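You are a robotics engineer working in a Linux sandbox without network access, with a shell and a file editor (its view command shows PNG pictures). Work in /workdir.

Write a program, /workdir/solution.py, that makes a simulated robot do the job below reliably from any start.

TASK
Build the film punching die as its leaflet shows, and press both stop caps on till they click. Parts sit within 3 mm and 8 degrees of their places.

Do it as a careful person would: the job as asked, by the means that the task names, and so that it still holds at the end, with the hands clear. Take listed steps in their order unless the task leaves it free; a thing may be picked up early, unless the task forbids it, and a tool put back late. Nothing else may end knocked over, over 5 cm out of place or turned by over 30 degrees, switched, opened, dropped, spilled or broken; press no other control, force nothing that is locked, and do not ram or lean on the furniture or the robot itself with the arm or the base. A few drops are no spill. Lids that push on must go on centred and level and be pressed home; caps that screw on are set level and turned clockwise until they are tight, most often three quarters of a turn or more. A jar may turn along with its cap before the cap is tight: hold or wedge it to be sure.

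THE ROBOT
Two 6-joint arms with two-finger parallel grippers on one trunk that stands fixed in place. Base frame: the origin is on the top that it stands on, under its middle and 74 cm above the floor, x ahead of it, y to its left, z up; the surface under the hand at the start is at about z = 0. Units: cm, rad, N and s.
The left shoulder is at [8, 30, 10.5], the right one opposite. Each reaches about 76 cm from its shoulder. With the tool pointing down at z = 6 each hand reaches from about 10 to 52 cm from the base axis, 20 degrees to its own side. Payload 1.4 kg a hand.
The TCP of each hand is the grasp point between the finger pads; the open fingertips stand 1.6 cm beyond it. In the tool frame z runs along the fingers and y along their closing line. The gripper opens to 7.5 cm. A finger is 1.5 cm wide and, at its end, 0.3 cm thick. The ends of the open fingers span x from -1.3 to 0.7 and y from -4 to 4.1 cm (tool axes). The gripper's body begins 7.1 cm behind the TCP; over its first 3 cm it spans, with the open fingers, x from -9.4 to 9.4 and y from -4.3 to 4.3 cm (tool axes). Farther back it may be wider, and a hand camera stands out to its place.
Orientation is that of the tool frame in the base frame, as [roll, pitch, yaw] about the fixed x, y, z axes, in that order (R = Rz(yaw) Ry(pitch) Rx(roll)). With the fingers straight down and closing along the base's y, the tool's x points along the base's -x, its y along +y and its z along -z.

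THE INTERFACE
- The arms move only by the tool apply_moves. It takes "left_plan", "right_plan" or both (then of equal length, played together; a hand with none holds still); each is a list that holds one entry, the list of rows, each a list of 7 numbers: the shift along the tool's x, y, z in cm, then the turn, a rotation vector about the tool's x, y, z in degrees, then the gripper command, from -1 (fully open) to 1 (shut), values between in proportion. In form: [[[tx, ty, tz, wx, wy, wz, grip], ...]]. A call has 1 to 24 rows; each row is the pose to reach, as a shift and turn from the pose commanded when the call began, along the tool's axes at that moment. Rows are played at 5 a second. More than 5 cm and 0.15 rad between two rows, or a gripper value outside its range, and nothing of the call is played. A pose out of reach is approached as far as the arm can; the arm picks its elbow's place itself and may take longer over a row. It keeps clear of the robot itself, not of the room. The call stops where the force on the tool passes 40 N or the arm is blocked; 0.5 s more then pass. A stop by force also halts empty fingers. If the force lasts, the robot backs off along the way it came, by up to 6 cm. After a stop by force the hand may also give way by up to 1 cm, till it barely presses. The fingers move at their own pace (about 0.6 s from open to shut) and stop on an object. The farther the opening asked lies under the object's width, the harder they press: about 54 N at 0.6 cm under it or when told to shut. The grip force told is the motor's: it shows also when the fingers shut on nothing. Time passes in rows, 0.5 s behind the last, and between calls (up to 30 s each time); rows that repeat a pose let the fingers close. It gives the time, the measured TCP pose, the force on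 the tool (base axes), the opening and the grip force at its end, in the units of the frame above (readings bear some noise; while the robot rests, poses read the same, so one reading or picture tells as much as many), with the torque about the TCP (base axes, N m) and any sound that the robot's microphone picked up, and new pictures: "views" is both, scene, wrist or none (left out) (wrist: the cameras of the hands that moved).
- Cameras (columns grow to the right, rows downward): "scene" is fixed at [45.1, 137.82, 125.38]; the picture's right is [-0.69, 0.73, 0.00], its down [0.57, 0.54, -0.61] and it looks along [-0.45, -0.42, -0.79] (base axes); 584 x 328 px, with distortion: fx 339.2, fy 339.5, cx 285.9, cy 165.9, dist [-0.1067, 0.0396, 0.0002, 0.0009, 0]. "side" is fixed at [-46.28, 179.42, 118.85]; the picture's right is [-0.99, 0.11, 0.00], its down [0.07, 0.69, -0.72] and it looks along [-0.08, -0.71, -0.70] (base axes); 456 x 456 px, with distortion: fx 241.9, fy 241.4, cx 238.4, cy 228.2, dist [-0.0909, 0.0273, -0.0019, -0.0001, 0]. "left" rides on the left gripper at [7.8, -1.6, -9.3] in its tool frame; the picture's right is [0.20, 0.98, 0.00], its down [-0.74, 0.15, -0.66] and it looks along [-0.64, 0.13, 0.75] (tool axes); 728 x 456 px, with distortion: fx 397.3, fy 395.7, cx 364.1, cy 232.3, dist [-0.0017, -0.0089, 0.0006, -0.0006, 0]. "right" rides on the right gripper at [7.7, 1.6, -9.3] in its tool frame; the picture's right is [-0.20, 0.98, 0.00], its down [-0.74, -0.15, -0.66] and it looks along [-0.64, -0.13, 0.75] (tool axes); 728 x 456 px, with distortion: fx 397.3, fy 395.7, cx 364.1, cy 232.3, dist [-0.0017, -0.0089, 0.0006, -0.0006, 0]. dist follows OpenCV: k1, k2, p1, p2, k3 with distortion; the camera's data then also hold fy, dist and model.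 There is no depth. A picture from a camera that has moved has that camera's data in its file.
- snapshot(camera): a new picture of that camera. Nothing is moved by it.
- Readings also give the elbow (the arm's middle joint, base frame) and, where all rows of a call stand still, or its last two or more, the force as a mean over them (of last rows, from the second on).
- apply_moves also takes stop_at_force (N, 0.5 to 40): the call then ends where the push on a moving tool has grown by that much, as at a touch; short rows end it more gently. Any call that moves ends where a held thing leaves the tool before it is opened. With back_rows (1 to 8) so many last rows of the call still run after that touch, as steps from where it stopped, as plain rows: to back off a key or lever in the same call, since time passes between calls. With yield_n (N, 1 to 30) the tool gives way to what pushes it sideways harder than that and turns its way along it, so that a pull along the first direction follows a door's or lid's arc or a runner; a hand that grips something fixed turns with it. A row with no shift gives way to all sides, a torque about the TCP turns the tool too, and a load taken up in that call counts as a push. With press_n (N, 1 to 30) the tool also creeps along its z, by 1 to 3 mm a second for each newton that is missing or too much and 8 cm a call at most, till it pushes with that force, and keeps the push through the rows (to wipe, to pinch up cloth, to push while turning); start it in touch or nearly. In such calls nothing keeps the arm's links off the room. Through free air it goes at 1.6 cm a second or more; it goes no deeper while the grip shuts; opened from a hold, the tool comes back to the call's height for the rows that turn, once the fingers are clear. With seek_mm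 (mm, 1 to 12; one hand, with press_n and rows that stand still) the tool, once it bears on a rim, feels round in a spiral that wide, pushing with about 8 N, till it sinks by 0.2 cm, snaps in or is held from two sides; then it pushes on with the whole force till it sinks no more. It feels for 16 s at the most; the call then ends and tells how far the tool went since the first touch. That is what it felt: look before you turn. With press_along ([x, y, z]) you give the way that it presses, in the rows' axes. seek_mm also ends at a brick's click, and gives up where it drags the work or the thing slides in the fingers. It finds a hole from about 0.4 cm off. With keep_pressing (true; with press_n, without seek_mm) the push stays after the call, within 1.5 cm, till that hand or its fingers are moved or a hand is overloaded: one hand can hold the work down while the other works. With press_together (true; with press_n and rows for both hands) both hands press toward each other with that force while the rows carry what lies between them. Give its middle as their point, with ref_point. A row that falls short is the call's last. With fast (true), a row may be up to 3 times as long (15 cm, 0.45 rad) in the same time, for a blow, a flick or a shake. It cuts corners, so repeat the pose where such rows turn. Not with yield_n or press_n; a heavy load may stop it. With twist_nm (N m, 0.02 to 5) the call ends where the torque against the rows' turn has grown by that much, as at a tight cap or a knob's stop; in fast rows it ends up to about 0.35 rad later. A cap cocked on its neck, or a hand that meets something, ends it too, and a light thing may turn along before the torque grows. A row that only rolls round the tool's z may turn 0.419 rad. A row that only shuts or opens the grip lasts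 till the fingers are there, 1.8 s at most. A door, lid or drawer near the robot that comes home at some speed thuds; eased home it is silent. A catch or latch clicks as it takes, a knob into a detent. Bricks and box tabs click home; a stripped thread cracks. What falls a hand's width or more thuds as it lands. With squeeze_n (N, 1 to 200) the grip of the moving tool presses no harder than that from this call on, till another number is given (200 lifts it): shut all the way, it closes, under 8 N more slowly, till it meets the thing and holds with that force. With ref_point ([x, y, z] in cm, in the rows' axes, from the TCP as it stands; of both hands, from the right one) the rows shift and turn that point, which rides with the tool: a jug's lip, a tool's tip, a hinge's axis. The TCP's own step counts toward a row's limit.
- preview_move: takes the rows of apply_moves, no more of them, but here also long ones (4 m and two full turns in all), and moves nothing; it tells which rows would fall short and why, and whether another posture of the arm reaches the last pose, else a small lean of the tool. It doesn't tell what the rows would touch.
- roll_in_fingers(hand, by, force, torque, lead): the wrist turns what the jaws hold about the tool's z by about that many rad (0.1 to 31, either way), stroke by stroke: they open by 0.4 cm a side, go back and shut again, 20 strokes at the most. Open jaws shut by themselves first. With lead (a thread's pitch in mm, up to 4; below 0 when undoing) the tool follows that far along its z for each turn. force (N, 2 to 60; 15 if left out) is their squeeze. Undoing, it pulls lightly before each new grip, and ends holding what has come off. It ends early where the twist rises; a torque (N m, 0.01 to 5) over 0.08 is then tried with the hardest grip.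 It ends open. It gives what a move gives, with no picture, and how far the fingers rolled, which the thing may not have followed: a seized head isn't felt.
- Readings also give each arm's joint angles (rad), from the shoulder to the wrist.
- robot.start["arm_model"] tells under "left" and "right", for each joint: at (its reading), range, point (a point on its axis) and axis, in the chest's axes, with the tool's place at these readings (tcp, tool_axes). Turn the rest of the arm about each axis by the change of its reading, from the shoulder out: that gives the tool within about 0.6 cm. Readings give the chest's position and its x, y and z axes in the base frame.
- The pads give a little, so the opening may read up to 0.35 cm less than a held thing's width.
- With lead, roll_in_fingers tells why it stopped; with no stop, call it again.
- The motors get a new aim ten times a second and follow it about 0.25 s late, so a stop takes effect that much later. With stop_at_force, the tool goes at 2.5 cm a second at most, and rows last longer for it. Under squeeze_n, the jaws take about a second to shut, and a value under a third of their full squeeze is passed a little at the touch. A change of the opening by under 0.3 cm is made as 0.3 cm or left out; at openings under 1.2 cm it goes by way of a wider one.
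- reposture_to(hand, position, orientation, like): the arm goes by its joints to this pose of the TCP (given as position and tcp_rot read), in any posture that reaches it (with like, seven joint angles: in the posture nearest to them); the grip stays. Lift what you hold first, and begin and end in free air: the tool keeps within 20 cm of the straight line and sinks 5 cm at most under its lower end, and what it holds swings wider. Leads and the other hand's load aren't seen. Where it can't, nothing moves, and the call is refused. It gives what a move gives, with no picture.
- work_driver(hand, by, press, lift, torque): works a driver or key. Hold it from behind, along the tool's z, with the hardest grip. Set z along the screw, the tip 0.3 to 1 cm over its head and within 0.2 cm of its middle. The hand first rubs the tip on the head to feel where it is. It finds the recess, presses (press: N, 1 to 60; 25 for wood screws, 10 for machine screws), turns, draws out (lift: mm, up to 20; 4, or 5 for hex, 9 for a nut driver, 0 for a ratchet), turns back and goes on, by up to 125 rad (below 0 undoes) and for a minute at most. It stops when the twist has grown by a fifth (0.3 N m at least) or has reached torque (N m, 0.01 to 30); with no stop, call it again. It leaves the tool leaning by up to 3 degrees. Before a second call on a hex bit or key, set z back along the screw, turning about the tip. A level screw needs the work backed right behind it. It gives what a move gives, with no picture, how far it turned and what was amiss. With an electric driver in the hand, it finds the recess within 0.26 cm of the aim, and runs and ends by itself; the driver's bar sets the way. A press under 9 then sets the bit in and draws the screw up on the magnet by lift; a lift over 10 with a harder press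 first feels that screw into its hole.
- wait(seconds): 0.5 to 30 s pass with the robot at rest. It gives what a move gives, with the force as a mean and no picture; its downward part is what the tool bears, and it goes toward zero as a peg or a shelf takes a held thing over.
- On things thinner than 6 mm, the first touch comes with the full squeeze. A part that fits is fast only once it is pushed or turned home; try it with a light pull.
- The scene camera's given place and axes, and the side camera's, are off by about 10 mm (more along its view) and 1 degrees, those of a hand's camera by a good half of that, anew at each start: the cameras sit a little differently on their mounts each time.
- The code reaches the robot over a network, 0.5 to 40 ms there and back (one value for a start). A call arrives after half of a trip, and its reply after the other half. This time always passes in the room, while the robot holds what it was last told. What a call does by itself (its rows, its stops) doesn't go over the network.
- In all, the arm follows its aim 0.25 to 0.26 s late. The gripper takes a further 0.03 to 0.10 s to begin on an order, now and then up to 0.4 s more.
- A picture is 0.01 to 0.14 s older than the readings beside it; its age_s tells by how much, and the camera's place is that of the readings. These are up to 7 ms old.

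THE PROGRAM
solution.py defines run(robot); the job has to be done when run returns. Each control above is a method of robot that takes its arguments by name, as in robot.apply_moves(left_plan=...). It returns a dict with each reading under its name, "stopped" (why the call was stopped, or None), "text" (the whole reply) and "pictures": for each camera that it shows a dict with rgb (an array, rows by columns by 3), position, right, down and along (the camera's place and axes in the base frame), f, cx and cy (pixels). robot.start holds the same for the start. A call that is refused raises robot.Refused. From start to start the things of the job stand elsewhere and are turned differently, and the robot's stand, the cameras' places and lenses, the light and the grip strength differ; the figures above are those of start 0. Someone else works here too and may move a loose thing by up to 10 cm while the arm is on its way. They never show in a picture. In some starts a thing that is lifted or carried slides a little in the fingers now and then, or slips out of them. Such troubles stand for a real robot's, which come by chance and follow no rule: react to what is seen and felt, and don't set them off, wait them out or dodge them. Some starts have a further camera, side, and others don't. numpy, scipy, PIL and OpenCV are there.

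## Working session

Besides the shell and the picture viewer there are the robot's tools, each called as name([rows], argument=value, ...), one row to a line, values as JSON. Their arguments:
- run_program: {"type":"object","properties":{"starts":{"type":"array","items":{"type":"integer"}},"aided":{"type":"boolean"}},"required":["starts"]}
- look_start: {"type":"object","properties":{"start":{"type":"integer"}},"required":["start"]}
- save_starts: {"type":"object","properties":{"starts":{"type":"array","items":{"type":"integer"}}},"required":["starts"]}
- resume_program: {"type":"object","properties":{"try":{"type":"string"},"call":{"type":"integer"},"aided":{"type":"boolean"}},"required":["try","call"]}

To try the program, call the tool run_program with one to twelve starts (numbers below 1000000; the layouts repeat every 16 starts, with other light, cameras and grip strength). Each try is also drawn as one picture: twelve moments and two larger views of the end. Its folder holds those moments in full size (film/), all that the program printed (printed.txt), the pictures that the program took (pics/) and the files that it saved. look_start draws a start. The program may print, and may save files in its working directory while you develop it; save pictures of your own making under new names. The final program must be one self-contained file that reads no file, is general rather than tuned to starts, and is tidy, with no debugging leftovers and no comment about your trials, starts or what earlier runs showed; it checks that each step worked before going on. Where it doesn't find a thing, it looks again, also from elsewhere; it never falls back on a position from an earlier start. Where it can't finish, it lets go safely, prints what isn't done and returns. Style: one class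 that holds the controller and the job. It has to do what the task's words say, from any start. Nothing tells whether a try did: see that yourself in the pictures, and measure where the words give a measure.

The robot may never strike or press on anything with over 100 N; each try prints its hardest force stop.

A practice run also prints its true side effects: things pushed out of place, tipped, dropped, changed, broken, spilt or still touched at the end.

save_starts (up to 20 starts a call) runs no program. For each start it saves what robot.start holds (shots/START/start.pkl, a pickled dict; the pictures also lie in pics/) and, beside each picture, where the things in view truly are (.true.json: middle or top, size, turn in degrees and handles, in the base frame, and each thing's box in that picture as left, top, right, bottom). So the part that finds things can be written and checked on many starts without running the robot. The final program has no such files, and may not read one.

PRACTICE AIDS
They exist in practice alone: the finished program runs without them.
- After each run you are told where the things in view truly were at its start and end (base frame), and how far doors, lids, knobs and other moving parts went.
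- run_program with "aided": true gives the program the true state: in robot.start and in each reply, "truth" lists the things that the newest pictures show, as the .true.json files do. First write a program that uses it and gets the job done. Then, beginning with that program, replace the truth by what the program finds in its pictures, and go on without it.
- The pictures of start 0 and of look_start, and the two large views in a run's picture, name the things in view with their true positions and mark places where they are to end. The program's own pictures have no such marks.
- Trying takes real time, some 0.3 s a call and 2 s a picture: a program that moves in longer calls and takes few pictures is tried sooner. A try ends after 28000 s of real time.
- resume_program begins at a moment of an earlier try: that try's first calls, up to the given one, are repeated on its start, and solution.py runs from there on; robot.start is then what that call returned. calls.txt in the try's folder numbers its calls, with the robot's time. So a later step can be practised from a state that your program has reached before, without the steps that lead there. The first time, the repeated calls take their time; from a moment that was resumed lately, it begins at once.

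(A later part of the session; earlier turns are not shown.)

```bash
cd /workdir && cat src/a_head.py src/b_shapes.py src/d_grasps.py src/d_arm.py
```

```text
"""Builds the film punching die: dowels, die plate, guide plate, punches, springs, top plate, caps.

All measuring is done with the hand cameras, by fitting the edges of part models to the pictures.
The same fits calibrate the arms, whose readings are some degrees off. Units: cm, rad, N.
"""
import re
from itertools import product
from types import SimpleNamespace as Bag

import cv2
import numpy as np
from numpy.linalg import inv
from scipy.optimize import least_squares
from scipy.spatial import ConvexHull
from scipy.spatial.transform import Rotation

HANDS = ("left", "right")
UP = np.array([0.0, 0.0, 1.0])
DEG = np.pi / 180


# ---------------------------------------------------------------- frames

def frame(turn=(0, 0, 0), place=(0, 0, 0)):
    """A 4 x 4 pose from a rotation vector or matrix and a position."""
    pose = np.eye(4)
    turn = np.asarray(turn, float)
    pose[:3, :3] = turn if turn.ndim == 2 else cv2.Rodrigues(turn)[0]
    pose[:3, 3] = place
    return pose


def flat(x, y, yaw=0.0, z=0.0):
    return frame((0, 0, yaw), (x, y, z))


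def shift(x=0.0, y=0.0, z=0.0):
    return frame(place=(x, y, z))


def carry(pose, points):
    return np.asarray(points) @ pose[:3, :3].T + pose[:3, 3]


def turn_of(matrix):
    return Rotation.from_matrix(matrix.reshape(-1, 3, 3)).as_rotvec().reshape(matrix.shape[:-1])


def twist(pose):
    """Position and rotation vector of one pose or of many."""
    return np.concatenate([pose[..., :3, 3], turn_of(pose[..., :3, :3])], -1)


def untwist(x):
    return frame(x[3:], x[:3])


def yaw_of(pose):
    return np.arctan2(pose[1, 0], pose[0, 0])


def norm(v):
    return np.linalg.norm(v, axis=-1)


def unit(v):
    return v / (norm(v)[..., None] + 1e-12)


# ---------------------------------------------------------------- shapes
# A shape has sharp edges (sample points and directions), rods (cylinders along z of the rods' frame, whose
# outline depends on the eye) and convex solids (half-spaces) that hide things and stand in the way.

def new_shape():
    return Bag(points=np.zeros((0, 3)), ways=np.zeros((0, 3)), rods=[], rod_frame=np.eye(4), solids=[], corners=np.zeros((0, 3)))


def moved(shape, pose):
    return Bag(points=carry(pose, shape.points), ways=shape.ways @ pose[:3, :3].T, rods=shape.rods, rod_frame=pose @ shape.rod_frame,
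               solids=[planes @ inv(pose) for planes in shape.solids], corners=carry(pose, shape.corners))


def add_line(shape, a, b, gap=0.3):
    a, b = np.array(a, float), np.array(b, float)
    count = max(3, int(norm(b - a) / gap))
    along = np.arange(1, count + 1)[:, None] / (count + 1)
    shape.points = np.vstack([shape.points, a + along * (b - a)])
    shape.ways = np.vstack([shape.ways, np.tile(unit(b - a), (count, 1))])


def oblong(x, y, length, width):
    return np.array([(x + a * length / 2, y + b * width / 2) for a, b in ((-1, -1), (1, -1), (1, 1), (-1, 1))])


def circle(x, y, radius, count=16):
    angle = np.arange(count) * 2 * np.pi / count
    return np.c_[x + radius * np.cos(angle), y + radius * np.sin(angle)]


def add_outline(shape, outline, z, gap=0.25):
    for a, b in zip(outline, np.roll(outline, -1, 0)):
        add_line(shape, (*a, z), (*b, z), gap)


def add_ring(shape, x, y, radius, z, count=16):
    ring = circle(0, 0, 1, count)
    shape.points = np.vstack([shape.points, np.c_[ring * radius + (x, y), np.full(count, z)]])
    shape.ways = np.vstack([shape.ways, np.c_[-ring[:, 1], ring[:, 0], np.zeros(count)]])


def add_solid(shape, corners):
    shape.solids.append(np.unique(ConvexHull(corners).equations.round(6), axis=0))
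    shape.corners = np.vstack([shape.corners, corners])


def add_prism(shape, outline, low, high):
    add_solid(shape, np.array([(x, y, z) for x, y in outline for z in (low, high)]))


def add_block(shape, outline, low, high, gap, foot_gap=None):
    add_prism(shape, outline, low, high)
    add_outline(shape, outline, high, gap)
    if foot_gap:
        add_outline(shape, outline, low, foot_gap)


def add_rod(shape, x, y, radius, low, high, gap=0.2):
    shape.rods.append((x, y, radius, np.linspace(low, high, max(3, int((high - low) / gap)) + 2)[1:-1]))
    add_prism(shape, circle(x, y, radius), low, high)


BASE_TOP, PILLAR_TOP, PILLAR_Y, DOWEL_Y = 2.2, 8.5, 7.8, 5.0
RACK_TOP, RACK_DOWELS = 1.6, ((-2.6, 2.4), (-2.6, -2.4))
WINDOW_AT, SQUARE_AT, PILOT_AT = (1.95, -0.7), (-1.3, -0.2), (-3.3, 0.9)
PUNCH_TALL, SHANK = 3.3, 1.5


def base_shape():
    shape = new_shape()
    add_block(shape, oblong(0, 0, 8.4, 19.2), 0.6, BASE_TOP, 0.45)
    add_prism(shape, oblong(0, 0, 9.0, 19.8), 0, 0.6)
    for side in (-1, 1):
        add_rod(shape, 0, side * PILLAR_Y, 0.6, BASE_TOP, PILLAR_TOP - 0.15, 0.45)
        add_ring(shape, 0, side * PILLAR_Y, 0.45, PILLAR_TOP)
        add_ring(shape, 0, side * DOWEL_Y, 0.42, BASE_TOP, 20)
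        for x in (-3.2, 3.2):
            add_ring(shape, x, side * 8.4, 0.35, BASE_TOP + 0.03, 12)
    return shape


def rack_shape():
    shape = new_shape()
    add_block(shape, oblong(0, 0, 8.8, 13.2), 0, RACK_TOP, 0.45, 0.9)
    add_outline(shape, oblong(2.4, 4.2, 2.27, 2.66), RACK_TOP)
    add_outline(shape, oblong(2.4, -0.4, 1.16, 1.16), RACK_TOP)
    add_ring(shape, 2.4, -4.4, 0.375, RACK_TOP, 12)
    for y in (-5.6, 5.6):
        add_ring(shape, -3.4, y, 0.35, RACK_TOP + 0.03, 12)
    return shape


def plate_shape(thick):
    shape = new_shape()
    add_block(shape, oblong(0, 0, 12.0, 5.6), 0, thick, 0.4, 0.8)
    for x in (-DOWEL_Y, DOWEL_Y):
        add_ring(shape, x, 0, 0.43, thick)
    add_outline(shape, oblong(*WINDOW_AT, 2.56, 2.18), thick)
    add_outline(shape, oblong(*SQUARE_AT, 1.06, 1.06), thick, 0.2)
    add_ring(shape, *PILOT_AT, 0.32, thick, 12)
    return shape


def top_plate_shape():
    shape = new_shape()
    add_block(shape, oblong(0, 0, 18.4, 4.8), 0, 1.2, 0.45, 0.9)
    for x in (-PILLAR_Y, PILLAR_Y):
        add_ring(shape, x, 0, 0.64, 1.2, 24)
    return shape


def dowel_shape():
    shape = new_shape()
    add_rod(shape, 0, 0, 0.4, 0.12, 3.88)
    for radius, z in ((0.28, 4.0), (0.4, 3.88), (0.4, 0.12)):
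        add_ring(shape, 0, 0, radius, z)
    return shape


def block_punch_shape(length, width, pose=np.eye(4)):
    """Its sides mirror what is round them, so it is mostly the upper faces that count."""
    shape = new_shape()
    for inset, low, high in ((0.02, SHANK, PUNCH_TALL), (0.48, 0, SHANK)):
        corners = carry(pose, [(x, y, z) for x, y in oblong(0, 0, length - inset, width - inset) for z in (low, high)])
        low, high = corners.min(0), corners.max(0)
        add_block(shape, oblong(*(low + high)[:2] / 2, *(high - low)[:2]), low[2], high[2], 0.1, 0.3 if inset > 0.1 else 0.6)
    return shape


def pilot_shape(gap=0.5):
    shape = new_shape()
    add_rod(shape, 0, 0, 0.65, SHANK, PUNCH_TALL - 0.12, gap)
    add_rod(shape, 0, 0, 0.28, 0, SHANK, gap)
    add_ring(shape, 0, 0, 0.53, PUNCH_TALL, 24)
    add_ring(shape, 0, 0, 0.65, PUNCH_TALL - 0.12, 32)
    add_ring(shape, 0, 0, 0.28, 0, 12)
    if gap < 0.5:
        add_ring(shape, 0, 0, 0.65, SHANK, 32)
    return shape


def spring_shape():
    shape = new_shape()
    add_rod(shape, 0, 0, 1.05, 0.2, 3.5)
    add_ring(shape, 0, 0, 0.68, 3.6)
    add_ring(shape, 0, 0, 1.07, 3.5, 24)
    add_ring(shape, 0, 0, 1.05, 0.2, 24)
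    return shape


def cap_shape():
    shape = new_shape()
    add_rod(shape, 0, 0, 1.0, 0, 1.47)
    add_prism(shape, circle(0, 0, 0.7), 1.47, 1.8)
    add_ring(shape, 0, 0, 0.7, 1.8, 12)
    add_ring(shape, 0, 0, 0.99, 1.47, 24)
    add_ring(shape, 0, 0, 0.99, 0, 32)
    add_ring(shape, 0, 0, 0.61, 0, 24)
    return shape


# Where the fingertips are seen to end, and where they touch.
TIP, TOUCH = 1.6, 2.0
# Cuts through a finger: height over its tip, front x, back x, thickness.
FINGER = np.array([(0.0, 0.7, -0.8, 0.174), (2.674, 0.728, -3.1, 0.638), (6.0, 0.763, -6.2, 2.012), (8.7, 0.8, -9.4, 3.1)])


def hand_shape(opening):
    """The gripper as something that hides things from its own camera, in the tool frame."""
    shape = new_shape()
    for side in (-1, 1):
        for cuts in (FINGER[:2], FINGER[1:]):
            add_solid(shape, np.array([(x, side * (opening / 2 + y), TIP - h) for h, front, back, thick in cuts
                                       for x in (front, back) for y in (-0.1, thick)]))
    add_prism(shape, oblong(-4.2, 0, 10.6, 14), -10, -6.1)
    return shape


def finger_outline(opening):
    """The edges of the fingers that stand out against the background."""
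    shape = new_shape()
    for side in (-1, 1):
        pad = side * opening / 2
        outer = [(front, pad + side * thick, TIP - h) for h, front, _, thick in FINGER]
        add_line(shape, outer[0], outer[1], 0.15)
        add_line(shape, outer[1], outer[2], 0.25)
        add_line(shape, (0.7, pad, TIP + 0.018), (0.7, pad + side * 0.2, TIP + 0.018))
        if opening > 5:
            add_line(shape, (-1.134, pad, TIP - 0.3), (-3.839, pad + side * 0.017, TIP - 4))
            add_line(shape, (0.6, pad - side * 0.1, TIP), (-0.5, pad - side * 0.1, TIP), 0.2)
    return shape


def edge_samples(shape, eye):
    points, ways, eye = [shape.points], [shape.ways], carry(inv(shape.rod_frame), eye)
    for x, y, radius, heights in shape.rods:
        toward = eye[:2] - (x, y)
        spread = np.arccos(min(1.0, radius / norm(toward)))
        for angle in np.arctan2(toward[1], toward[0]) + np.array([-spread, spread]):
            foot = np.array([x + radius * np.cos(angle), y + radius * np.sin(angle), 0])
            points.append(carry(shape.rod_frame, foot + heights[:, None] * UP))
            ways.append(np.tile(shape.rod_frame[:3, 2], (len(heights), 1)))
    return np.vstack(points), np.vstack(ways)


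def hidden(shape, pose, eye, points, margin=0.06):
    """Which of the points a shape, grown by a margin, hides from the eye."""
    back = inv(pose)
    eye, rays = carry(back, eye), (points - eye) @ pose[:3, :3]
    out = np.zeros(len(points), bool)
    for planes in shape.solids:
        slope = rays @ planes[:, :3].T
        cross = -(planes[:, :3] @ eye + planes[:, 3] - margin) / np.where(np.abs(slope) < 1e-9, 1e-9, slope)
        enter = np.where(slope <= -1e-9, cross, 0).max(1)
        leave = np.where(slope > -1e-9, cross, 1).min(1)
        out |= np.maximum(enter, 0) < np.minimum(leave, 1)
    return out


def gap_to(shape, pose, points):
    """How far the points lie outside a shape. Heights are known best, so a gap over it counts fourfold."""
    local = carry(inv(pose), points)
    weights = [1 + 3 * (planes[:, :3] @ pose[2, :3] > 0.9) for planes in shape.solids]
    return np.min([((local @ planes[:, :3].T + planes[:, 3]) * weight).max(-1) for planes, weight in zip(shape.solids, weights)], 0)


def hand_points(opening):
    """Points on the fingers and on the underside of the gripper and its camera, in the tool frame."""
    points = [(x, y, -7.1) for x in np.linspace(-9.4, 1.5, 8) for y in np.linspace(-4.3, 4.3, 6)]
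    points += [(x, y, z) for x, z in ((3, -8), (4.6, -8), (6.2, -8), (7.8, -7.8), (9.6, -9.0)) for y in np.linspace(-3, 3, 5)]
    for h in (TIP - TOUCH, 0, 0.5, 1.1, 1.8, 2.7, 3.6, 4.5, 5.5, 6.5):
        back, thick = -0.8 - 1.32 * max(h, 0), np.interp(h, FINGER[:, 0], FINGER[:, 3])
        points += [(x, side * (opening / 2 + y), TIP - h) for x in np.linspace(back, 0.7, 3 + int(1.3 * h)) for y in (-0.1, thick) for side in (-1, 1)]
    return np.array(points)


# Points round and under each of the wrist's joints, with room to spare.
WRIST = np.vstack([np.c_[circle(0, 0, 7.5, 10), np.full(10, -3.5)], np.c_[circle(0, 0, 3, 6), np.full(6, -6)]])


def kind(part, shape, colour, top, outline, turns):
    """What a thing looks like from above: its colour, the height and outline of its top, and in how
    many turns it looks alike (0: round)."""
    tall = max(top, shape.corners[:, 2].max())
    return Bag(part=part, shape=shape, colour=colour, top=top, tall=tall, outline=outline, turns=turns, own=np.eye(4), then=None)


BLOCKS = {"square punch": (1.5, 1.5), "window punch": (3.0, 2.6)}
KINDS = {name: kind(name, *looks) for name, *looks in (
    ("base", base_shape(), "pale", BASE_TOP, oblong(0, 0, 8.4, 19.2), 2),
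    ("rack", rack_shape(), "pale", RACK_TOP, oblong(0, 0, 8.8, 13.2), 1),
    ("dowel", dowel_shape(), "pale", 4.0, circle(0, 0, 0.4), 0),
    ("die plate", plate_shape(1.0), "dark", 1.0, oblong(0, 0, 12, 5.6), 1),
    ("guide plate", plate_shape(0.8), "yellow", 0.8, oblong(0, 0, 12, 5.6), 1),
    ("pilot punch", pilot_shape(), "pale", PUNCH_TALL, circle(0, 0, 0.65), 0),
    ("square punch", block_punch_shape(1.5, 1.5), "pale", PUNCH_TALL, oblong(0, 0, 1.5, 1.5), 4),
    ("window punch", block_punch_shape(3.0, 2.6), "pale", PUNCH_TALL, oblong(0, 0, 3.0, 2.6), 2),
    ("spring", spring_shape(), "yellow", 3.7, circle(0, 0, 1.05), 0),
    ("top plate", top_plate_shape(), "red", 1.2, oblong(0, 0, 18.4, 4.8), 2),
    ("cap", cap_shape(), "dark", 1.6, circle(0, 0, 1.0), 0))}


def fallen(part, quarters, yaw, turns, then):
    """A small part that has been yawed and then tipped over about y by quarter turns. One quarter turn
    back makes it the kind named by then. The part's own frame lies at the pose own."""
    upright = KINDS[part]
    width = np.ptp(upright.outline @ flat(0, 0, yaw)[:2, :2].T, axis=0)
    turn = frame((0, quarters * np.pi / 2, 0)) @ flat(0, 0, yaw)
    if quarters == 1:
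        own, outline = shift(-upright.tall / 2, 0, width[0] / 2) @ turn, oblong(0, 0, upright.tall, width[1])
        top = width[0] * (1 if upright.turns else 0.7)
    else:
        own, outline, top = shift(z=upright.tall) @ turn, oblong(0, 0, *width) if turns else upright.outline, upright.tall
    shape = block_punch_shape(*BLOCKS[part], own) if part in BLOCKS else moved(pilot_shape(0.15) if part == "pilot punch" else upright.shape, own)
    out = kind(part, shape, upright.colour, top, outline, turns)
    out.own, out.then = own, then
    return out


KINDS.update({f"{how} {part}": fallen(part, *rest) for how, part, *rest in (
    ("lying", "dowel", 1, 0, 2, "dowel"),
    ("lying", "spring", 1, 0, 2, "spring"),
    ("lying", "cap", 1, 0, 1, "cap"),
    ("lying", "pilot punch", 1, 0, 1, "pilot punch"),
    ("lying", "square punch", 1, 0, 1, "square punch"),
    ("lying", "window punch", 1, np.pi / 2, 1, "window punch"),
    ("edgewise", "window punch", 1, 0, 1, "window punch"),
    ("upturned", "cap", 2, 0, 0, "lying cap"),
    ("upturned", "pilot punch", 2, 0, 0, "lying pilot punch"),
    ("upturned", "square punch", 2, 0, 4, "lying square punch"),
    ("upturned", "window punch", 2, np.pi / 2, 2, "lying window punch"))})


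# ---------------------------------------------------------------- grasps and seats

DOWN = frame((0, np.pi, 0))
OVER_PARTS = 4.7
# How far the hand leans about its closing line, the camera's side down. A fallen part is taken with the
# other side as far down as it goes, and set down a quarter turn further.
PITCHES = (0.0, 0.17, -0.17, 0.35, -0.35, 0.55, -0.55, -0.7)
RIGHTING_PITCH = -0.62


def grasps_of(name, height, squeeze=200, push=0, middle=0.0):
    """All ways to take a part from above, with the fingertips at a height over its foot. A lying one is
    taken by its ends only where it has come to rest against something."""
    kind = KINDS[name]
    size = np.ptp(kind.outline, axis=0)
    long, lying = size[0] > 7, kind.then == kind.part
    yaws = np.arange(0, 360, 180 if long or lying else 90 if kind.turns else 15) * DEG
    pitches, ahead = (PITCHES[:5] + (RIGHTING_PITCH,), -0.45) if kind.then else (PITCHES, 0.6)
    ways = list(product(yaws, pitches, (0, -2.5, 2.5) if long else (0,)))
    yaw, pitch, slide = np.array(ways + list(product((np.pi / 2, -np.pi / 2), PITCHES[:3], (0, 0.45))) * lying).T
    endwise = np.abs(np.sin(yaw)) > 0.9
    poses = np.array([flat(x, 0, y, height + 0.75 * abs(np.sin(p))) @ shift(s + ahead * np.tan(p)) @ frame((0, -p, 0)) @ DOWN @ shift(z=-TOUCH)
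                      for x, y, p, s in zip(middle * ~endwise, yaw, pitch, slide)])
    apart = (yaw[:, None] - yaw) * kind.turns / (2 * np.pi)
    alike = (pitch[:, None] == pitch) & (slide[:, None] == slide) & (np.abs(apart - np.rint(apart)) < 1e-6)
    costs = np.abs(pitch) * (3 + 3 * (pitch > 0) * (not long)) + 2.5 * (pitch < RIGHTING_PITCH) + 0.4 * np.abs(slide) + 4 * lying * endwise
    return Bag(poses=poses, widths=np.where(endwise, *size), costs=costs, alike=alike, pitches=pitch, leans=np.abs(pitch),
               righting=(yaw == 0) & (pitch == RIGHTING_PITCH), height=height, squeeze=squeeze, push=push)


def righted(kind):
    """The pose of a fallen part that has been turned a quarter back. A low one is left leaning, to keep the camera off the bench."""
    lean = 10 * DEG if KINDS[kind.then].tall < 3.1 else 0
    pose = KINDS[kind.then].own @ inv(kind.own) @ frame((0, lean, 0))
    return shift(z=-carry(pose, kind.shape.corners)[:, 2].min()) @ pose


# For each part: the height of the fingertips over its foot, the squeeze, the push that takes it home, and where along x it is taken.
GRASPS = {name: grasps_of(name, *how) for name, *how in (
    ("dowel", RACK_TOP + 0.25, 200, 20), ("die plate", 0.15, 200, 12), ("guide plate", 0.15, 200, 12),
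    ("pilot punch", SHANK + 0.35, 200, 12), ("square punch", SHANK + 0.35, 200, 12), ("window punch", SHANK + 0.35, 200, 12),
    ("spring", 1.8, 20, 10), ("top plate", 0.15, 200, 10), ("cap", 0.3, 40, 20),
    ("lying dowel", 0.1), ("lying spring", 0.4, 20), ("lying cap", 0.35, 40, 0, -0.5),
    ("lying pilot punch", 0.15, 200, 0, 0.45), ("lying square punch", 0.15, 200, 0, 0.45),
    ("lying window punch", 0.6, 200, 0, 0.45), ("edgewise window punch", 0.6, 200, 0, 0.45),
    ("upturned cap", 0.3, 40), ("upturned pilot punch", 0.3), ("upturned square punch", 0.3), ("upturned window punch", 0.3))}
HOVERS = grasps_of("spring", 0)
PLATE_SEAT = flat(0, 0, -np.pi / 2)
# The leaflet's steps: the part, its seat in the base's frame, and how far over the seat it meets its guide.
STEPS = (
    ("dowel", flat(0, DOWEL_Y, 0, 0.8), 1.4),
    ("dowel", flat(0, -DOWEL_Y, 0, 0.8), 1.4),
    ("die plate", PLATE_SEAT @ shift(z=BASE_TOP), 2.6),
    ("guide plate", PLATE_SEAT @ shift(z=BASE_TOP + 1.0), 1.6),
    ("pilot punch", PLATE_SEAT @ shift(*PILOT_AT, 4.0 - SHANK), SHANK),
    ("square punch", PLATE_SEAT @ shift(*SQUARE_AT, 4.0 - SHANK), SHANK),
    ("window punch", PLATE_SEAT @ shift(*WINDOW_AT, 4.0 - SHANK), SHANK),
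    ("spring", flat(0, PILLAR_Y, 0, BASE_TOP), PILLAR_TOP - BASE_TOP),
    ("spring", flat(0, -PILLAR_Y, 0, BASE_TOP), PILLAR_TOP - BASE_TOP),
    ("top plate", PLATE_SEAT @ shift(z=6.0), PILLAR_TOP - 6.0),
    ("cap", flat(0, PILLAR_Y, 0, 7.3), PILLAR_TOP - 7.3),
    ("cap", flat(0, -PILLAR_Y, 0, 7.3), PILLAR_TOP - 7.3),
)
PARTS = [name for name, _, _ in STEPS]


# ---------------------------------------------------------------- arm model

JOINTS = [0, 1, 3, 4, 5, 6]
# An arm's errors: each joint's offset, its sag for each N m, and a twist of the hand on its flange.
USUAL_ERRORS = np.r_[np.zeros(6), np.array([0, 0.15, 0.15, 0.8, 0.8, 0]) * DEG, np.zeros(6)]
ERROR_SPREAD = np.r_[np.full(6, 2.5 * DEG), np.array([0.01, 0.15, 0.15, 0.5, 0.5, 0.01]) * DEG, np.full(3, 0.3), np.full(3, 0.3 * DEG)]
JOINT_PLAY = np.array([0.1, 0.1, 0.1, 0.15, 0.15, 0.15]) * DEG


def new_arm(start, hand):
    model, chest = start["arm_model"][hand], np.array(start["chest position"])
    axes = unit(np.array(model["axis"])[JOINTS])
    low, high = np.array(model["range"])[JOINTS].T
    tool = frame(Rotation.from_matrix(np.array(model["tool_axes"]).T).as_matrix(), np.array(model["tcp"]) + chest)
    return Bag(zero=np.array(model["at"])[JOINTS], low=low, high=high, axes=axes, points=np.array(model["point"])[JOINTS] + chest,
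               crosses=np.cross(np.eye(3), axes[:, None]), tool=tool, errors=USUAL_ERRORS.copy())


def forward(arm, joints):
    """Tool pose, joint axes and points on them, for one set of joint angles or for many."""
    joints = np.asarray(joints, float)
    turn = np.broadcast_to(np.eye(3), joints.shape[:-1] + (3, 3))
    place, axes, points = np.zeros(joints.shape[:-1] + (3,)), [], []
    for k in range(6):
        axes.append(turn @ arm.axes[k])
        points.append(turn @ arm.points[k] + place)
        angle = (joints[..., k] - arm.zero[k])[..., None, None]
        turn = turn @ (np.eye(3) + np.sin(angle) * arm.crosses[k] + (1 - np.cos(angle)) * arm.crosses[k] @ arm.crosses[k])
        place = points[-1] - turn @ arm.points[k]
    pose = np.zeros(joints.shape[:-1] + (4, 4))
    pose[..., :3, :3], pose[..., :3, 3], pose[..., 3, 3] = turn, place, 1
    return pose @ arm.tool, np.stack(axes, -2), np.stack(points, -2)


def inverse(arm, goal, joints=None, low=None, high=None):
    """Joint angles for one tool pose or for many, and how far each stays off (cm)."""
    low, high = (arm.low, arm.high) if low is None else (low, high)
    if joints is None:
        heading = np.arctan2(goal[..., 1, 3] - arm.points[0, 1], goal[..., 0, 3] - arm.points[0, 0])
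        roll = (heading - np.arctan2(goal[..., 1, 1], goal[..., 0, 1]) + np.pi / 2 + np.pi) % (2 * np.pi) - np.pi
        joints = np.zeros(heading.shape + (6,)) + (0, 0.5, 1.6, 1.0, 1.57, 0)
        joints[..., 0], joints[..., 5] = heading * arm.axes[0, 2], np.clip(-roll * np.sign(arm.axes[5, 2]), -2, 2)
    joints = np.zeros(goal.shape[:-2] + (6,)) + joints
    for _ in range(25):
        pose, axes, points = forward(arm, joints)
        turn = turn_of(goal[..., :3, :3] @ np.swapaxes(pose[..., :3, :3], -1, -2))
        miss = np.concatenate([goal[..., :3, 3] - pose[..., :3, 3], 20 * turn], -1)
        if norm(miss).max() < 1e-3:
            break
        slopes = np.concatenate([np.cross(axes, pose[..., None, :3, 3] - points), 20 * axes], -1)
        step = np.linalg.solve(slopes @ np.swapaxes(slopes, -1, -2) + np.eye(6), slopes @ miss[..., None])[..., 0]
        joints = np.clip(joints + step / np.maximum(1, np.abs(step).max(-1, keepdims=True) / 0.4), low, high)
    return joints, norm(miss)


def gravity(arm, joints):
    """About the torques (N m) that the arm's own weight puts on its joints."""
    pose, axes, points = forward(arm, joints)
    middles = (points[..., 1:5, :] + points[..., 2:, :]) / 2
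    centres = np.concatenate([middles, (pose @ (-3.0, 0, -10, 1))[..., None, :3]], -2)
    weights = np.triu(np.ones((6, 6)))[:, 1:] * (14.7, 9.8, 4.4, 3.9, 7.8)
    levers = weights @ centres - weights.sum(1)[:, None] * points
    return (np.cross(levers, -UP) * axes).sum(-1) / 100


def true_tool(arm, joints, errors=None, torques=None):
    """Where the tool is when the joints read so."""
    errors = arm.errors if errors is None else errors
    torques = gravity(arm, joints) if torques is None else torques
    return forward(arm, joints + errors[:6] + errors[6:12] * torques)[0] @ untwist(errors[12:])


def joints_for(arm, goal, joints=None):
    """What the joints must read for the tool to be at one pose or many, and how far it stays off."""
    bias = arm.errors[:6] + arm.errors[6:12] * gravity(arm, arm.zero if joints is None else joints)
    goal = goal @ inv(untwist(arm.errors[12:]))
    true, miss = inverse(arm, goal, None if joints is None else joints + bias, arm.low + bias - 0.02, arm.high + bias + 0.02)
    joints = true - arm.errors[:6] - arm.errors[6:12] * gravity(arm, true - bias)
    return joints, miss + 30 * np.maximum(0, np.maximum(arm.low - joints, joints - arm.high).max(-1))


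def play_about(arm, joints, origin):
    """Covariance of the twist about origin that the joints' play causes."""
    _, axes, points = forward(arm, joints)
    effect = np.c_[np.cross(axes, origin[:3, 3] - points) @ origin[:3, :3], axes @ origin[:3, :3]] * JOINT_PLAY[:, None]
    return effect.T @ effect + np.diag(np.square([0.02] * 3 + [0.03 * DEG] * 3))


def new_sighting(arm, view, camera, mark, pose, info):
    """A mark's pose as one picture shows it, with its weights."""
    cover = inv(info + np.diag(1 / np.square([3, 3, 3, 0.3, 0.3, 0.3]))) + play_about(arm, view.joints, pose)
    return Bag(hand=view.hand, joints=view.joints, torques=gravity(arm, view.joints), mark=mark, seen=inv(camera) @ pose,
               weights=inv(np.linalg.cholesky(cover)), miss=0.0)


def calibrate(arms, sightings):
    """Fits the arms' errors and the places of the marks (things that lie flat) to all sightings."""
    marks = list({id(s.mark): s.mark for s in sightings}.values())
    index = {id(mark): k for k, mark in enumerate(marks)}
    size = len(USUAL_ERRORS)
    groups = []
    for k, hand in enumerate(HANDS):
        own = [s for s in sightings if s.hand == hand]
        if own:
            groups.append(Bag(arm=arms[hand], own=own, span=slice(k * size, (k + 1) * size), marks=[index[id(s.mark)] for s in own],
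                              **{name: np.array([getattr(s, name) for s in own]) for name in ("joints", "torques", "seen", "weights")}))

    def misses(x):
        poses = np.array([flat(*place) for place in x[2 * size:].reshape(-1, 3)])
        seen = [true_tool(g.arm, g.joints, x[g.span], g.torques) @ g.arm.mount @ g.seen for g in groups]
        return np.vstack([(g.weights @ twist(inv(pose) @ poses[g.marks])[..., None])[..., 0] for g, pose in zip(groups, seen)])

    x = np.concatenate([arms[hand].errors for hand in HANDS] + [(*mark.pose[:2, 3], yaw_of(mark.pose)) for mark in marks])
    usual = np.r_[USUAL_ERRORS, USUAL_ERRORS, x[2 * size:]]
    prior = np.diag(1 / np.square(np.r_[ERROR_SPREAD, ERROR_SPREAD, np.full(3 * len(marks), 30.0)]))
    for _ in range(12):
        miss = misses(x)
        slopes = np.stack([(misses(x + 1e-5 * way) - miss).ravel() / 1e-5 for way in np.eye(len(x))], 1)
        scale = max(4.0, 1.5 * np.median(norm(miss)))
        weight = np.repeat(1 / (1 + np.square(norm(miss) / scale)), 6)
        normal = slopes.T @ (slopes * weight[:, None]) + prior
        step = np.linalg.solve(normal, prior @ (usual - x) - slopes.T @ (weight * miss.ravel()))
        x = x + step
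        if step @ normal @ step < 0.5:
            break
    for sighting, miss in zip([s for g in groups for s in g.own], norm(misses(x))):
        sighting.miss = miss
    for g in groups:
        g.arm.errors = x[g.span]
    for mark, place in zip(marks, x[2 * size:].reshape(-1, 3)):
        mark.pose = flat(*place)
```

```bash
cd /workdir && cat src/e_control.py
```

```text
# ---------------------------------------------------------------- the controller and the job

HOME = np.array([0.0, -0.3, 1.62, 1.44, 1.57, 0.0])
TRAVEL = np.array([-0.1, 1.7, 1.44, 1.57])
# Views from above: the side that the camera looks to, and the arm's heading (inward is positive).
SWEEP = ((1, -0.2), (1, 0.4), (1, 0.85), (-1, 1.15), (-1, 0.6), (-1, 0.0))
OUTER_SWEEP = ((-1, -0.6), (-1, -1.2), (1, -1.5), (1, -0.85))
# How far each search for a part shifts the stations' headings.
VEERS = (0, 0, 0.25, -0.25, 0)
# How a dropped plate may lie: its roll, its pitch and the height of what is under its lowest edge.
LEANS = ([(roll, 0, 0) for roll in (0.3, -0.3, 0.55, -0.55)] + [(0, pitch, 0) for pitch in (0.2, -0.2, 0.4, -0.4)]
         + [(roll, pitch, z) for z in (2.5, 5.5) for roll, pitch in ((0, 0), (0.35, 0), (-0.35, 0), (0, 0.25), (0, -0.25))] + [(0, 0, 8.5)])
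MARKS = ("base", "rack", "die plate", "guide plate", "top plate")
TIGHT, HEAVY = ("dowel", "cap"), ("die plate", "guide plate")
CARRY_HEIGHT = 6.5
GOOD_FIT, FAIR_FIT = 0.75, 0.55
ROUNDS, TAPS = 18, 14
REGRASP_COST = 4.0
MOST_FORCE = 39


def overhead(side, heading):
    return HOME + (heading, 0, 0, 0, -0.43 * side, 1.9 * side)


def grip_for(opening):
    return float(np.clip(1 - opening / 3.75, -1, 1))


def caught(off):
    """About how likely a guide's lead-in is to catch a part that comes down so far off its middle."""
    return np.exp(-0.5 * np.square(norm(off[..., :2]) / 0.1))


def rim_of(outline):
    """Points along an outline and in its middle, just over the bench."""
    rim = np.c_[outline, np.full(len(outline), 0.3)]
    return np.vstack([np.linspace(a, b, 1 + int(norm(b - a)), endpoint=False) for a, b in zip(rim, np.roll(rim, 1, 0))] + [[(0, 0, 0.3)]])


def least_fit(thing):
    """The share of its edges that a picture has to show. The long sides of a plate also fit where it is shifted lengthwise."""
    return {"top plate": 0.8, "guide plate": 0.7, "die plate": 0.62}.get(thing.name, FAIR_FIT - 0.1 * bool(thing.kind.then))


def nearest_alike(name, pose, to):
    """Of the poses in which a thing looks the same, the one turned most like another."""
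    turned = yaw_of(inv(pose) @ to)
    step = 2 * np.pi / KINDS[name].turns if KINDS[name].turns else 1e-9
    return pose @ flat(0, 0, np.rint(turned / step) * step)


class Setback(Exception):
    """Something went amiss that a new attempt may mend."""


class DieBuilder:
    def __init__(self, robot):
        self.robot = robot
        self.arms = {hand: new_arm(robot.start, hand) for hand in HANDS}
        self.things, self.sightings, self.blanks, self.clicked, self.base = [], [], [], False, None
        self.random, self.whim = np.random.default_rng(0), 0.0
        self.read(robot.start)
        for hand, arm in self.arms.items():
            arm.hand, arm.aim, arm.grip, arm.held, arm.bench, arm.stations = hand, arm.joints, -1.0, None, None, {}
            arm.is_down = False
            arm.view = new_view(robot.start["pictures"][hand])
            arm.mount = inv(forward(arm, arm.joints)[0]) @ arm.view.given

    # ------------------------------------------------------------ moving

    def read(self, reply):
        self.reply = reply
        for sound in re.findall(r"snap|click|pop", " ".join(re.findall(r"heard.*", reply.get("text", "")))):
            self.clicked = sound != "pop"
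        for hand, arm in self.arms.items():
            if hand + "_position" in reply:
                pose = frame(Rotation.from_euler("xyz", reply[hand + "_tcp_rot"]).as_matrix(), reply[hand + "_position"])
                arm.joints = inverse(arm, pose, np.array(reply[hand + "_joint angles"])[JOINTS], arm.low - 0.1, arm.high + 0.1)[0]
                arm.opening, arm.force = reply[hand + "_gripper_width"], np.array(reply[hand + "_ft_force"])

    @staticmethod
    def rows(arm, path, grip):
        steps = twist(inv(forward(arm, arm.aim)[0]) @ forward(arm, np.array(path))[0])
        for before, turn in zip(steps[:, 3:], steps[1:, 3:]):
            turn -= 2 * np.pi * unit(turn) * (norm(turn - before) > np.pi)
        return {arm.hand + "_plan": [[[*map(float, step[:3]), *map(float, step[3:] / DEG), grip] for step in steps]]}

    def play(self, arm, path, **options):
        """Plays a list of joint angles, one a row. True if the arm was not stopped on the way."""
        for first in range(0, len(path), 24):
            part = path[first:first + 24]
            self.read(self.robot.apply_moves(**self.rows(arm, part, arm.grip), views="none", **options))
            stopped = self.reply["stopped"] or "out of reach" in self.reply["text"]
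            arm.aim = arm.joints if stopped else part[-1]
            if arm.held and arm.opening < arm.width - 0.4:
                thing, arm.held = arm.held, None
                thing.state, thing.pose = "lost", self.tool(arm) @ arm.hold
                raise Setback(f"the {thing.kind.part} slipped out of the fingers")
            if stopped:
                return False
        return True

    @staticmethod
    def swing(arm, start, end, pace=1.0):
        """Rows that turn the joints evenly from start to end, easing in and out."""
        poses = forward(arm, np.linspace(start, end, 21))[0]
        steps = twist(inv(poses[:-1]) @ poses[1:])
        count = int(20 * 1.3 * max(norm(steps[:, :3]).max() / 4.8, norm(steps[:, 3:]).max() / 0.145) / pace) + 1
        speed = np.minimum(1, np.minimum(np.arange(count) + 1, count - np.arange(count)) / (1 + min(3, count // 4)))
        return [start + (end - start) * part for part in np.cumsum(speed) / speed.sum()]

    @staticmethod
    def line(arm, start, end, step=1.5):
        """Rows that take the tool straight from start to end."""
        first, last = forward(arm, np.array([start, end]))[0]
        whole = twist(inv(first) @ last)
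        parts = np.linspace(0, 1, int(max(norm(whole[:3]) / step, norm(whole[3:]) / 0.08)) + 2)[1:]
        poses = np.array([first @ untwist(whole * part) for part in parts])
        return list(inverse(arm, poses, start + np.outer(parts, end - start), arm.low - 0.1, arm.high + 0.1)[0])

    def open_to(self, arm, opening, **options):
        arm.grip = grip_for(opening)
        self.play(arm, [arm.aim] * 4, **options)

    def tool(self, arm):
        return true_tool(arm, arm.joints)

    def move(self, arm, tool, step=1.0, **options):
        """Moves straight to a tool pose, allowing for how far the arm now rests from its aim."""
        aim = np.clip(arm.aim + joints_for(arm, tool, arm.joints)[0] - arm.joints, arm.low + 0.005, arm.high - 0.005)
        return self.play(arm, self.line(arm, arm.aim, aim, step) + [aim], **options)

    def settle(self, arm, tool, within=0.08, tries=3):
        """Moves warily to a tool pose and corrects till the readings agree with it. Friction may pass
        for a touch, so a hand that stays far off gets two firmer tries."""
        for k in range(tries + 2):
            self.move(arm, tool, 0.5, stop_at_force=15 if k < tries else 22)
            off = twist(inv(self.tool(arm)) @ tool)
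            if norm(off[:3]) < within and norm(off[3:]) < within / 8 or k >= tries - 1 and norm(off[:3]) < 0.9:
                return
        raise Setback("the hand does not get to its place")

    def press(self, arm, tool, force, slack=0.35):
        """Pushes down to a tool pose with a force. The joints' friction may pass for a touch, so it pushes again till the
        hand gets no further, and somewhat harder while the hand is more than the slack too high. True if it met something."""
        most = min(force + 10, MOST_FORCE)
        for _ in range(6):
            before, deep = self.tool(arm)[2, 3], shift(z=-1 - force / 4) @ tool
            if self.move(arm, deep, max(0.2, (before - deep[2, 3]) / 21), stop_at_force=force) or self.clicked:
                break
            if before - self.tool(arm)[2, 3] < 0.12:
                if self.tool(arm)[2, 3] < tool[2, 3] + slack or force >= most:
                    break
                force = min(force + 5, most)
        met = "force" in (self.reply["stopped"] or "")
        self.relax(arm)
        return met

    def slide(self, arm, step):
        """Takes the fingertips down till they just touch, and on by a level step. The wrist gives way, so it goes in legs."""
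        self.press(arm, shift(z=-0.9) @ self.tool(arm), 8)
        end, way = shift(*step) @ self.tool(arm), unit(step)
        for _ in range(8):
            rest = (end - self.tool(arm))[:3, 3] @ way
            if rest < 0.7 or not self.move(arm, shift(*way * min(3.5 - rest, 0)) @ end, 0.4, stop_at_force=20):
                break

    def relax(self, arm):
        """Takes off the pressure that is left where the aim lies far beyond the hand."""
        if norm(np.subtract(*forward(arm, np.array([arm.aim, arm.joints]))[0][:, :3, 3])) > 1.5:
            self.play(arm, self.line(arm, arm.aim, arm.joints))

    def lift(self, arm, rise):
        """Rises straight up."""
        tool = shift(z=rise) @ self.tool(arm)
        aim = np.clip(joints_for(arm, shift(z=0.4) @ tool, arm.joints)[0], arm.low + 0.005, arm.high - 0.005)
        path = self.line(arm, arm.aim, arm.joints) + self.line(arm, arm.joints, aim, 0.6) + [aim]
        if self.play(arm, path) and self.tool(arm)[2, 3] < tool[2, 3] - 0.2:
            self.move(arm, tool, 0.6)

    def make_way(self, arm):
        for other in self.arms.values():
            if other is not arm and abs(other.aim[0]) > 0.05:
                self.play(other, self.swing(other, other.aim, HOME))

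    def come_down(self, arm, tool, rise):
        """To a rise over a tool pose, by way of the travel posture. A heavy plate is carried low instead, where there is room."""
        self.make_way(arm)
        low = arm.is_down and arm.held and arm.held.name in HEAVY and self.low_way(arm, tool)
        if not low:
            self.go_up(arm)
        travel, overhead, near, _ = self.way_down(arm, tool, rise)
        arm.is_down = True
        if not self.play(arm, low or self.swing(arm, arm.aim, travel) + self.swing(arm, travel, overhead, 0.7) + self.swing(arm, overhead, near, 0.4) + [near]):
            raise Setback("the arm was stopped on its way")
        if low:
            self.settle(arm, shift(z=CARRY_HEIGHT - (tool @ arm.hold)[2, 3]) @ tool, 0.9, 1)
        self.move(arm, shift(z=rise) @ tool)

    def go_up(self, arm, rise=0.0):
        """Straight up by a rise, and on to the travel posture."""
        if arm.is_down:
            travel, overhead, _, _ = self.way_down(arm, self.tool(arm), rise)
            if rise and self.tool(arm)[2, 3] < 14:
                self.lift(arm, rise)
            arm.is_down = not self.play(arm, self.swing(arm, arm.aim, overhead, 0.4) + self.swing(arm, overhead, travel, 0.7))

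    # ------------------------------------------------------------ looking

    def look(self, arm):
        """A picture of the resting hand's camera, with the place that the calibration gives it."""
        view = new_view(self.robot.snapshot(camera=arm.hand)["pictures"][arm.hand])
        view.hand, view.joints, view.opening, view.labels = arm.hand, arm.joints, arm.opening, None
        view.riders = [(hand_shape(arm.opening + 0.6 * bool(arm.held)), np.eye(4))] + ([(arm.held.kind.shape, arm.hold)] if arm.held else [])
        self.settle_view(view)
        return view

    def settle_view(self, view):
        view.tool = true_tool(self.arms[view.hand], view.joints)
        view.camera = view.tool @ self.arms[view.hand].mount

    def labelled(self, view):
        if view.labels is None:
            arm = self.arms[view.hand]
            view.labels = colour_labels(view, arm.bench, [(shape, inv(arm.mount) @ pose) for shape, pose in view.riders])
        return view, view.camera

    def sight(self, view, movers, without=()):
        """What fit takes: these shapes in a view, with the hand and the other things in front of them."""
        riders = view.riders[:1] if any(t.state == "held" for t in without) else view.riders
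        blockers = [(shape, view.tool @ pose) for shape, pose in riders]
        blockers += [(t.kind.shape, t.pose) for t in self.things if t.state not in ("held", "lost") and all(t is not other for other in without)
                     and min(norm(t.pose[:2, 3] - pose[:2, 3]) for _, pose in movers) < 22]
        return view, view.camera, movers, blockers

    def fit_thing(self, view, name, pose, spread, without=()):
        found = fit([self.sight(view, [(KINDS[name].shape, pose)], without)], pose, np.array(spread))
        found.pose = found.move @ pose
        return found

    def named(self, name, state=None):
        return [t for t in self.things if t.kind.part == name and state in (None, t.state)]

    def add_thing(self, name, pose, state="loose"):
        self.things.append(Bag(name=name, kind=KINDS[name], pose=pose, state=state, mark=Bag(pose=pose), on=None, set_down=False, troubles=0))
        return self.things[-1]

    def note_sighting(self, view, thing, found):
        self.sightings.append(new_sighting(self.arms[view.hand], view, view.camera, thing.mark, found.pose, found.info))

    def recalibrate(self):
        """Fits the arms and marks anew; what sits on the base or the rack goes along with it."""
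        calibrate(self.arms, self.sightings)
        for thing in self.things:
            if thing.name in MARKS and thing.state in ("fixed", "loose") and thing.mark:
                for rider in self.things:
                    if rider.on is thing:
                        rider.pose = thing.mark.pose @ inv(thing.pose) @ rider.pose
                thing.pose = thing.mark.pose

    # ------------------------------------------------------------ the survey

    def sweep(self, arm, stations, first=True):
        """Pictures from above. The first ones are kept, and show the fingers open and shut in turn."""
        views = []
        for k, station in enumerate(stations):
            self.make_way(arm)
            arm.grip, goal = -1.0 if first and k % 2 == 0 else 1.0, overhead(*station)
            if self.play(arm, self.swing(arm, arm.aim, goal) + [goal] * 2):
                views.append(self.look(arm))
                views[-1].older = arm.stations.get(station)
                if first:
                    arm.stations[station] = views[-1]
        return views

    def find_mount(self, arm, views):
        """Finds where the camera sits on the hand from the outline of the fingers, open and shut."""
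        mount = inv(forward(arm, views[0].joints)[0]) @ views[0].given
        sights = []
        for group in ([v for v in views if v.opening > 5], [v for v in views if v.opening < 5]):
            mean = Bag(lens=group[0].lens, rgb=np.mean([v.rgb for v in group], 0))
            sights.append((mean, mount, [(finger_outline(np.mean([v.opening for v in group])), np.eye(4))], []))
        best = max((fit(sights, mount, np.array([0.7] * 3 + [0.6 * DEG] * 3), seed) for seed in range(3)), key=lambda found: found.share)
        arm.mount, arm.bench = inv(best.move) @ mount, bench_colour(views)

    def spot_mark(self, view, name):
        """The best fit of a large thing to a view, if it is a good one. A plate that was dropped may lie on something, or aslant."""
        kind, grid = KINDS[name], new_grid((0, view.camera[1, 3] - 36), (60, view.camera[1, 3] + 36), 0.4)
        patches = [(score, x, y, yaw, z) for z, glare in [(0, 0.55)] + [(0, 0), (3, 0), (6, 0)] * bool(self.base)
                   for score, x, y, yaw in find_outline(colour_map([self.labelled(view)], kind.colour, grid, kind.top + z, glare),
                                                        grid, kind.outline, kind.turns, 2, 0.85 if self.base else 1.05)]
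        for stage in ([(patch, (0, 0, patch[4])) for patch in patches], product(sorted(patches)[-2:], LEANS * bool(self.base))):
            fits = []
            for ((_, x, y, yaw, z), (roll, pitch, floor)), flip in product(stage, (0, np.pi)[:3 - kind.turns]):
                start = Bag(kind=kind, pose=flat(x, y, yaw + flip, z) @ frame((roll, pitch, 0)))
                self.slide_to(view, start, floor + z - carry(start.pose, kind.shape.corners)[:, 2].min())
                fits.append(self.fit_thing(view, name, start.pose, (0.5, 0.5, 1.2, 0.07, 0.06, 0.04), self.things))
            fits = [found for found in fits if found.share > GOOD_FIT + 0.03 and found.count > 90 and (not self.base or self.is_borne(kind, found.pose))]
            if fits:
                return max(fits, key=lambda found: found.share)
        return None

    def is_borne(self, kind, pose):
        """Whether a plate at a pose has the bench or a known thing under it, unlike one that a leaflet or an arm's foot seems to show."""
        foot = pose[:3, 3] * (1, 1, 0)
        return pose[2, 2] > 0.7 and (abs(carry(pose, kind.shape.corners)[:, 2].min()) < 1.5 and self.over_clutter(foot) > (-5 if pose[2, 2] > 0.99 else 0)
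                                     or pose[2, 3] > 0 and self.clearance(foot[None], None) < 2)

    def spot_marks(self, views, names=MARKS):
        """Seeks large things in each view by itself."""
        for view in views:
            self.settle_view(view)
        spotted = [(self.spot_mark(view, name), view, name) for view, name in product(views, names)]
        for found, view, name in sorted((spot for spot in spotted if spot[0]), key=lambda spot: -spot[0].share):
            present = [t for t in self.things if t.state != "lost"]
            thing = next((t for t in present if t.name == name), None)
            pose = nearest_alike(name, found.pose, thing.pose if thing else np.eye(4))
            if any(t is not thing and t.name in MARKS and t.state == "loose" and norm(t.pose[:2, 3] - pose[:2, 3]) < 2.5 for t in present):
                continue
            if not thing and self.base and (pose[2, 3] > 0.8 or pose[2, 2] < np.cos(5 * DEG)):
                self.add_thing(name, pose).mark = None
                continue
            thing = thing or self.add_thing(name, flat(*pose[:2, 3], yaw_of(pose)), "fixed" if name in MARKS[:2] else "loose")
            if thing.mark and (not self.base or norm(pose[:3, 3] - thing.pose[:3, 3]) < 1.5):
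                self.note_sighting(view, thing, self.fit_thing(view, name, pose, (0.05, 0.05, 0.1, 0.005, 0.005, 0.005), self.things))

    def measure_marks(self, view, slack=1.0):
        """Notes where a view shows the large things whose places are known."""
        for thing in self.things:
            if thing.name in MARKS and thing.state in ("fixed", "loose") and thing.mark and norm(thing.pose[:2, 3] - view.camera[:2, 3]) < 45:
                found = self.fit_thing(view, thing.name, thing.pose, slack * np.array([0.3, 0.3, 0.3, 0.012, 0.012, 0.012]), [thing])
                if found.share > GOOD_FIT and found.count > 70:
                    self.note_sighting(view, thing, found)

    def bench_beyond(self, arm, station, views):
        """Whether the views show bench under and beyond the place of the hand at a station."""
        place = forward(arm, overhead(*station))[0][:2, 3]
        place = place + 7 * unit(place - arm.points[0, :2])
        return colour_map([self.labelled(v) for v in views], "bench", new_grid(place - 6, place + 6, 0.5), 0).mean() > 0

    def survey(self, veer):
        """Looks over the bench with both hands and calibrates them on what they see."""
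        views = {}
        for arm in self.arms.values():
            self.play(arm, self.swing(arm, arm.aim, HOME))
        for hand, arm in self.arms.items():
            views[hand] = self.sweep(arm, [(side, min(heading + veer, 1.15)) for side, heading in SWEEP])
            if arm.bench is None:
                self.find_mount(arm, views[hand])
            self.spot_marks(views[hand])
        for hand, arm in self.arms.items():
            if any(np.sign(arm.points[0, 1]) * base.pose[1, 3] > 15 for base in self.named("base")):
                for station in OUTER_SWEEP:
                    if not self.bench_beyond(arm, station, views[hand]):
                        break
                    views[hand] += self.sweep(arm, [station])
                self.spot_marks(views[hand][len(SWEEP):])
        views = sum(views.values(), [])
        if self.sightings:
            self.recalibrate()
            self.sightings = []
            for view in views:
                self.settle_view(view)
                self.measure_marks(view, 1.5)
            self.recalibrate()
        for view in views:
            self.settle_view(view)
        return views

    # ------------------------------------------------------------ finding the parts

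    def candidates(self, name, views):
        """Places where the views show such a part standing free on the bench: (merit, pose)."""
        kind, sights, spotted, out = KINDS[name], [self.labelled(view) for view in views], [], []
        for view, camera in sights:
            grid = new_grid((0, camera[1, 3] - 33), (62, camera[1, 3] + 33), 0.15)
            chart = colour_map([(view, camera)], kind.colour, grid, kind.top)
            spotted += [Bag(view=view, score=score, pose=flat(*place)) for score, *place in find_outline(chart, grid, kind.outline, kind.turns, 6)]
        while spotted:
            best = max(spotted, key=lambda spot: spot.score)
            near = [norm(spot.pose[:2, 3] - best.pose[:2, 3]) < 1.5 for spot in spotted]
            group, spotted = ([spot for spot, close in zip(spotted, near) if close == side] for side in (True, False))
            top = carry(best.pose, [(0, 0, kind.top)])
            watchers = sum(in_sight(view, camera, top, self.sight(view, [(kind.shape, best.pose)])[3])[0]
                           and abs(top[0, 1] - camera[1, 3]) < 31 for view, camera in sights)
            support = sum(spot.score for spot in group) / max(watchers, len(group))
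            grid = new_grid(top[0, :2] - 14, top[0, :2] + 14, 0.4)
            around = carry(best.pose, np.c_[kind.outline + 1.5 * unit(kind.outline), np.zeros(len(kind.outline))])[None, :, :2]
            if support < 0.6 or sample(colour_map(sights, "bench", grid, 0.5), (around - grid.low) / grid.cell).mean() < -0.3:
                continue
            fits = [self.fit_thing(spot.view, name, spot.pose, (0.2, 0.2, 0.3, 0.004, 0.004, 0.08 if kind.turns else 1e-3)) for spot in group]
            weights = [1e-6 + found.count * found.share ** 4 for found in fits]
            place = np.average([found.pose[:2, 3] for found in fits], 0, weights)
            share = np.average([found.share for found in fits], weights=[1 + found.count for found in fits])
            out.append((support / 2 + share, flat(*place, yaw_of(fits[np.argmax(weights)].pose))))
        return out
```

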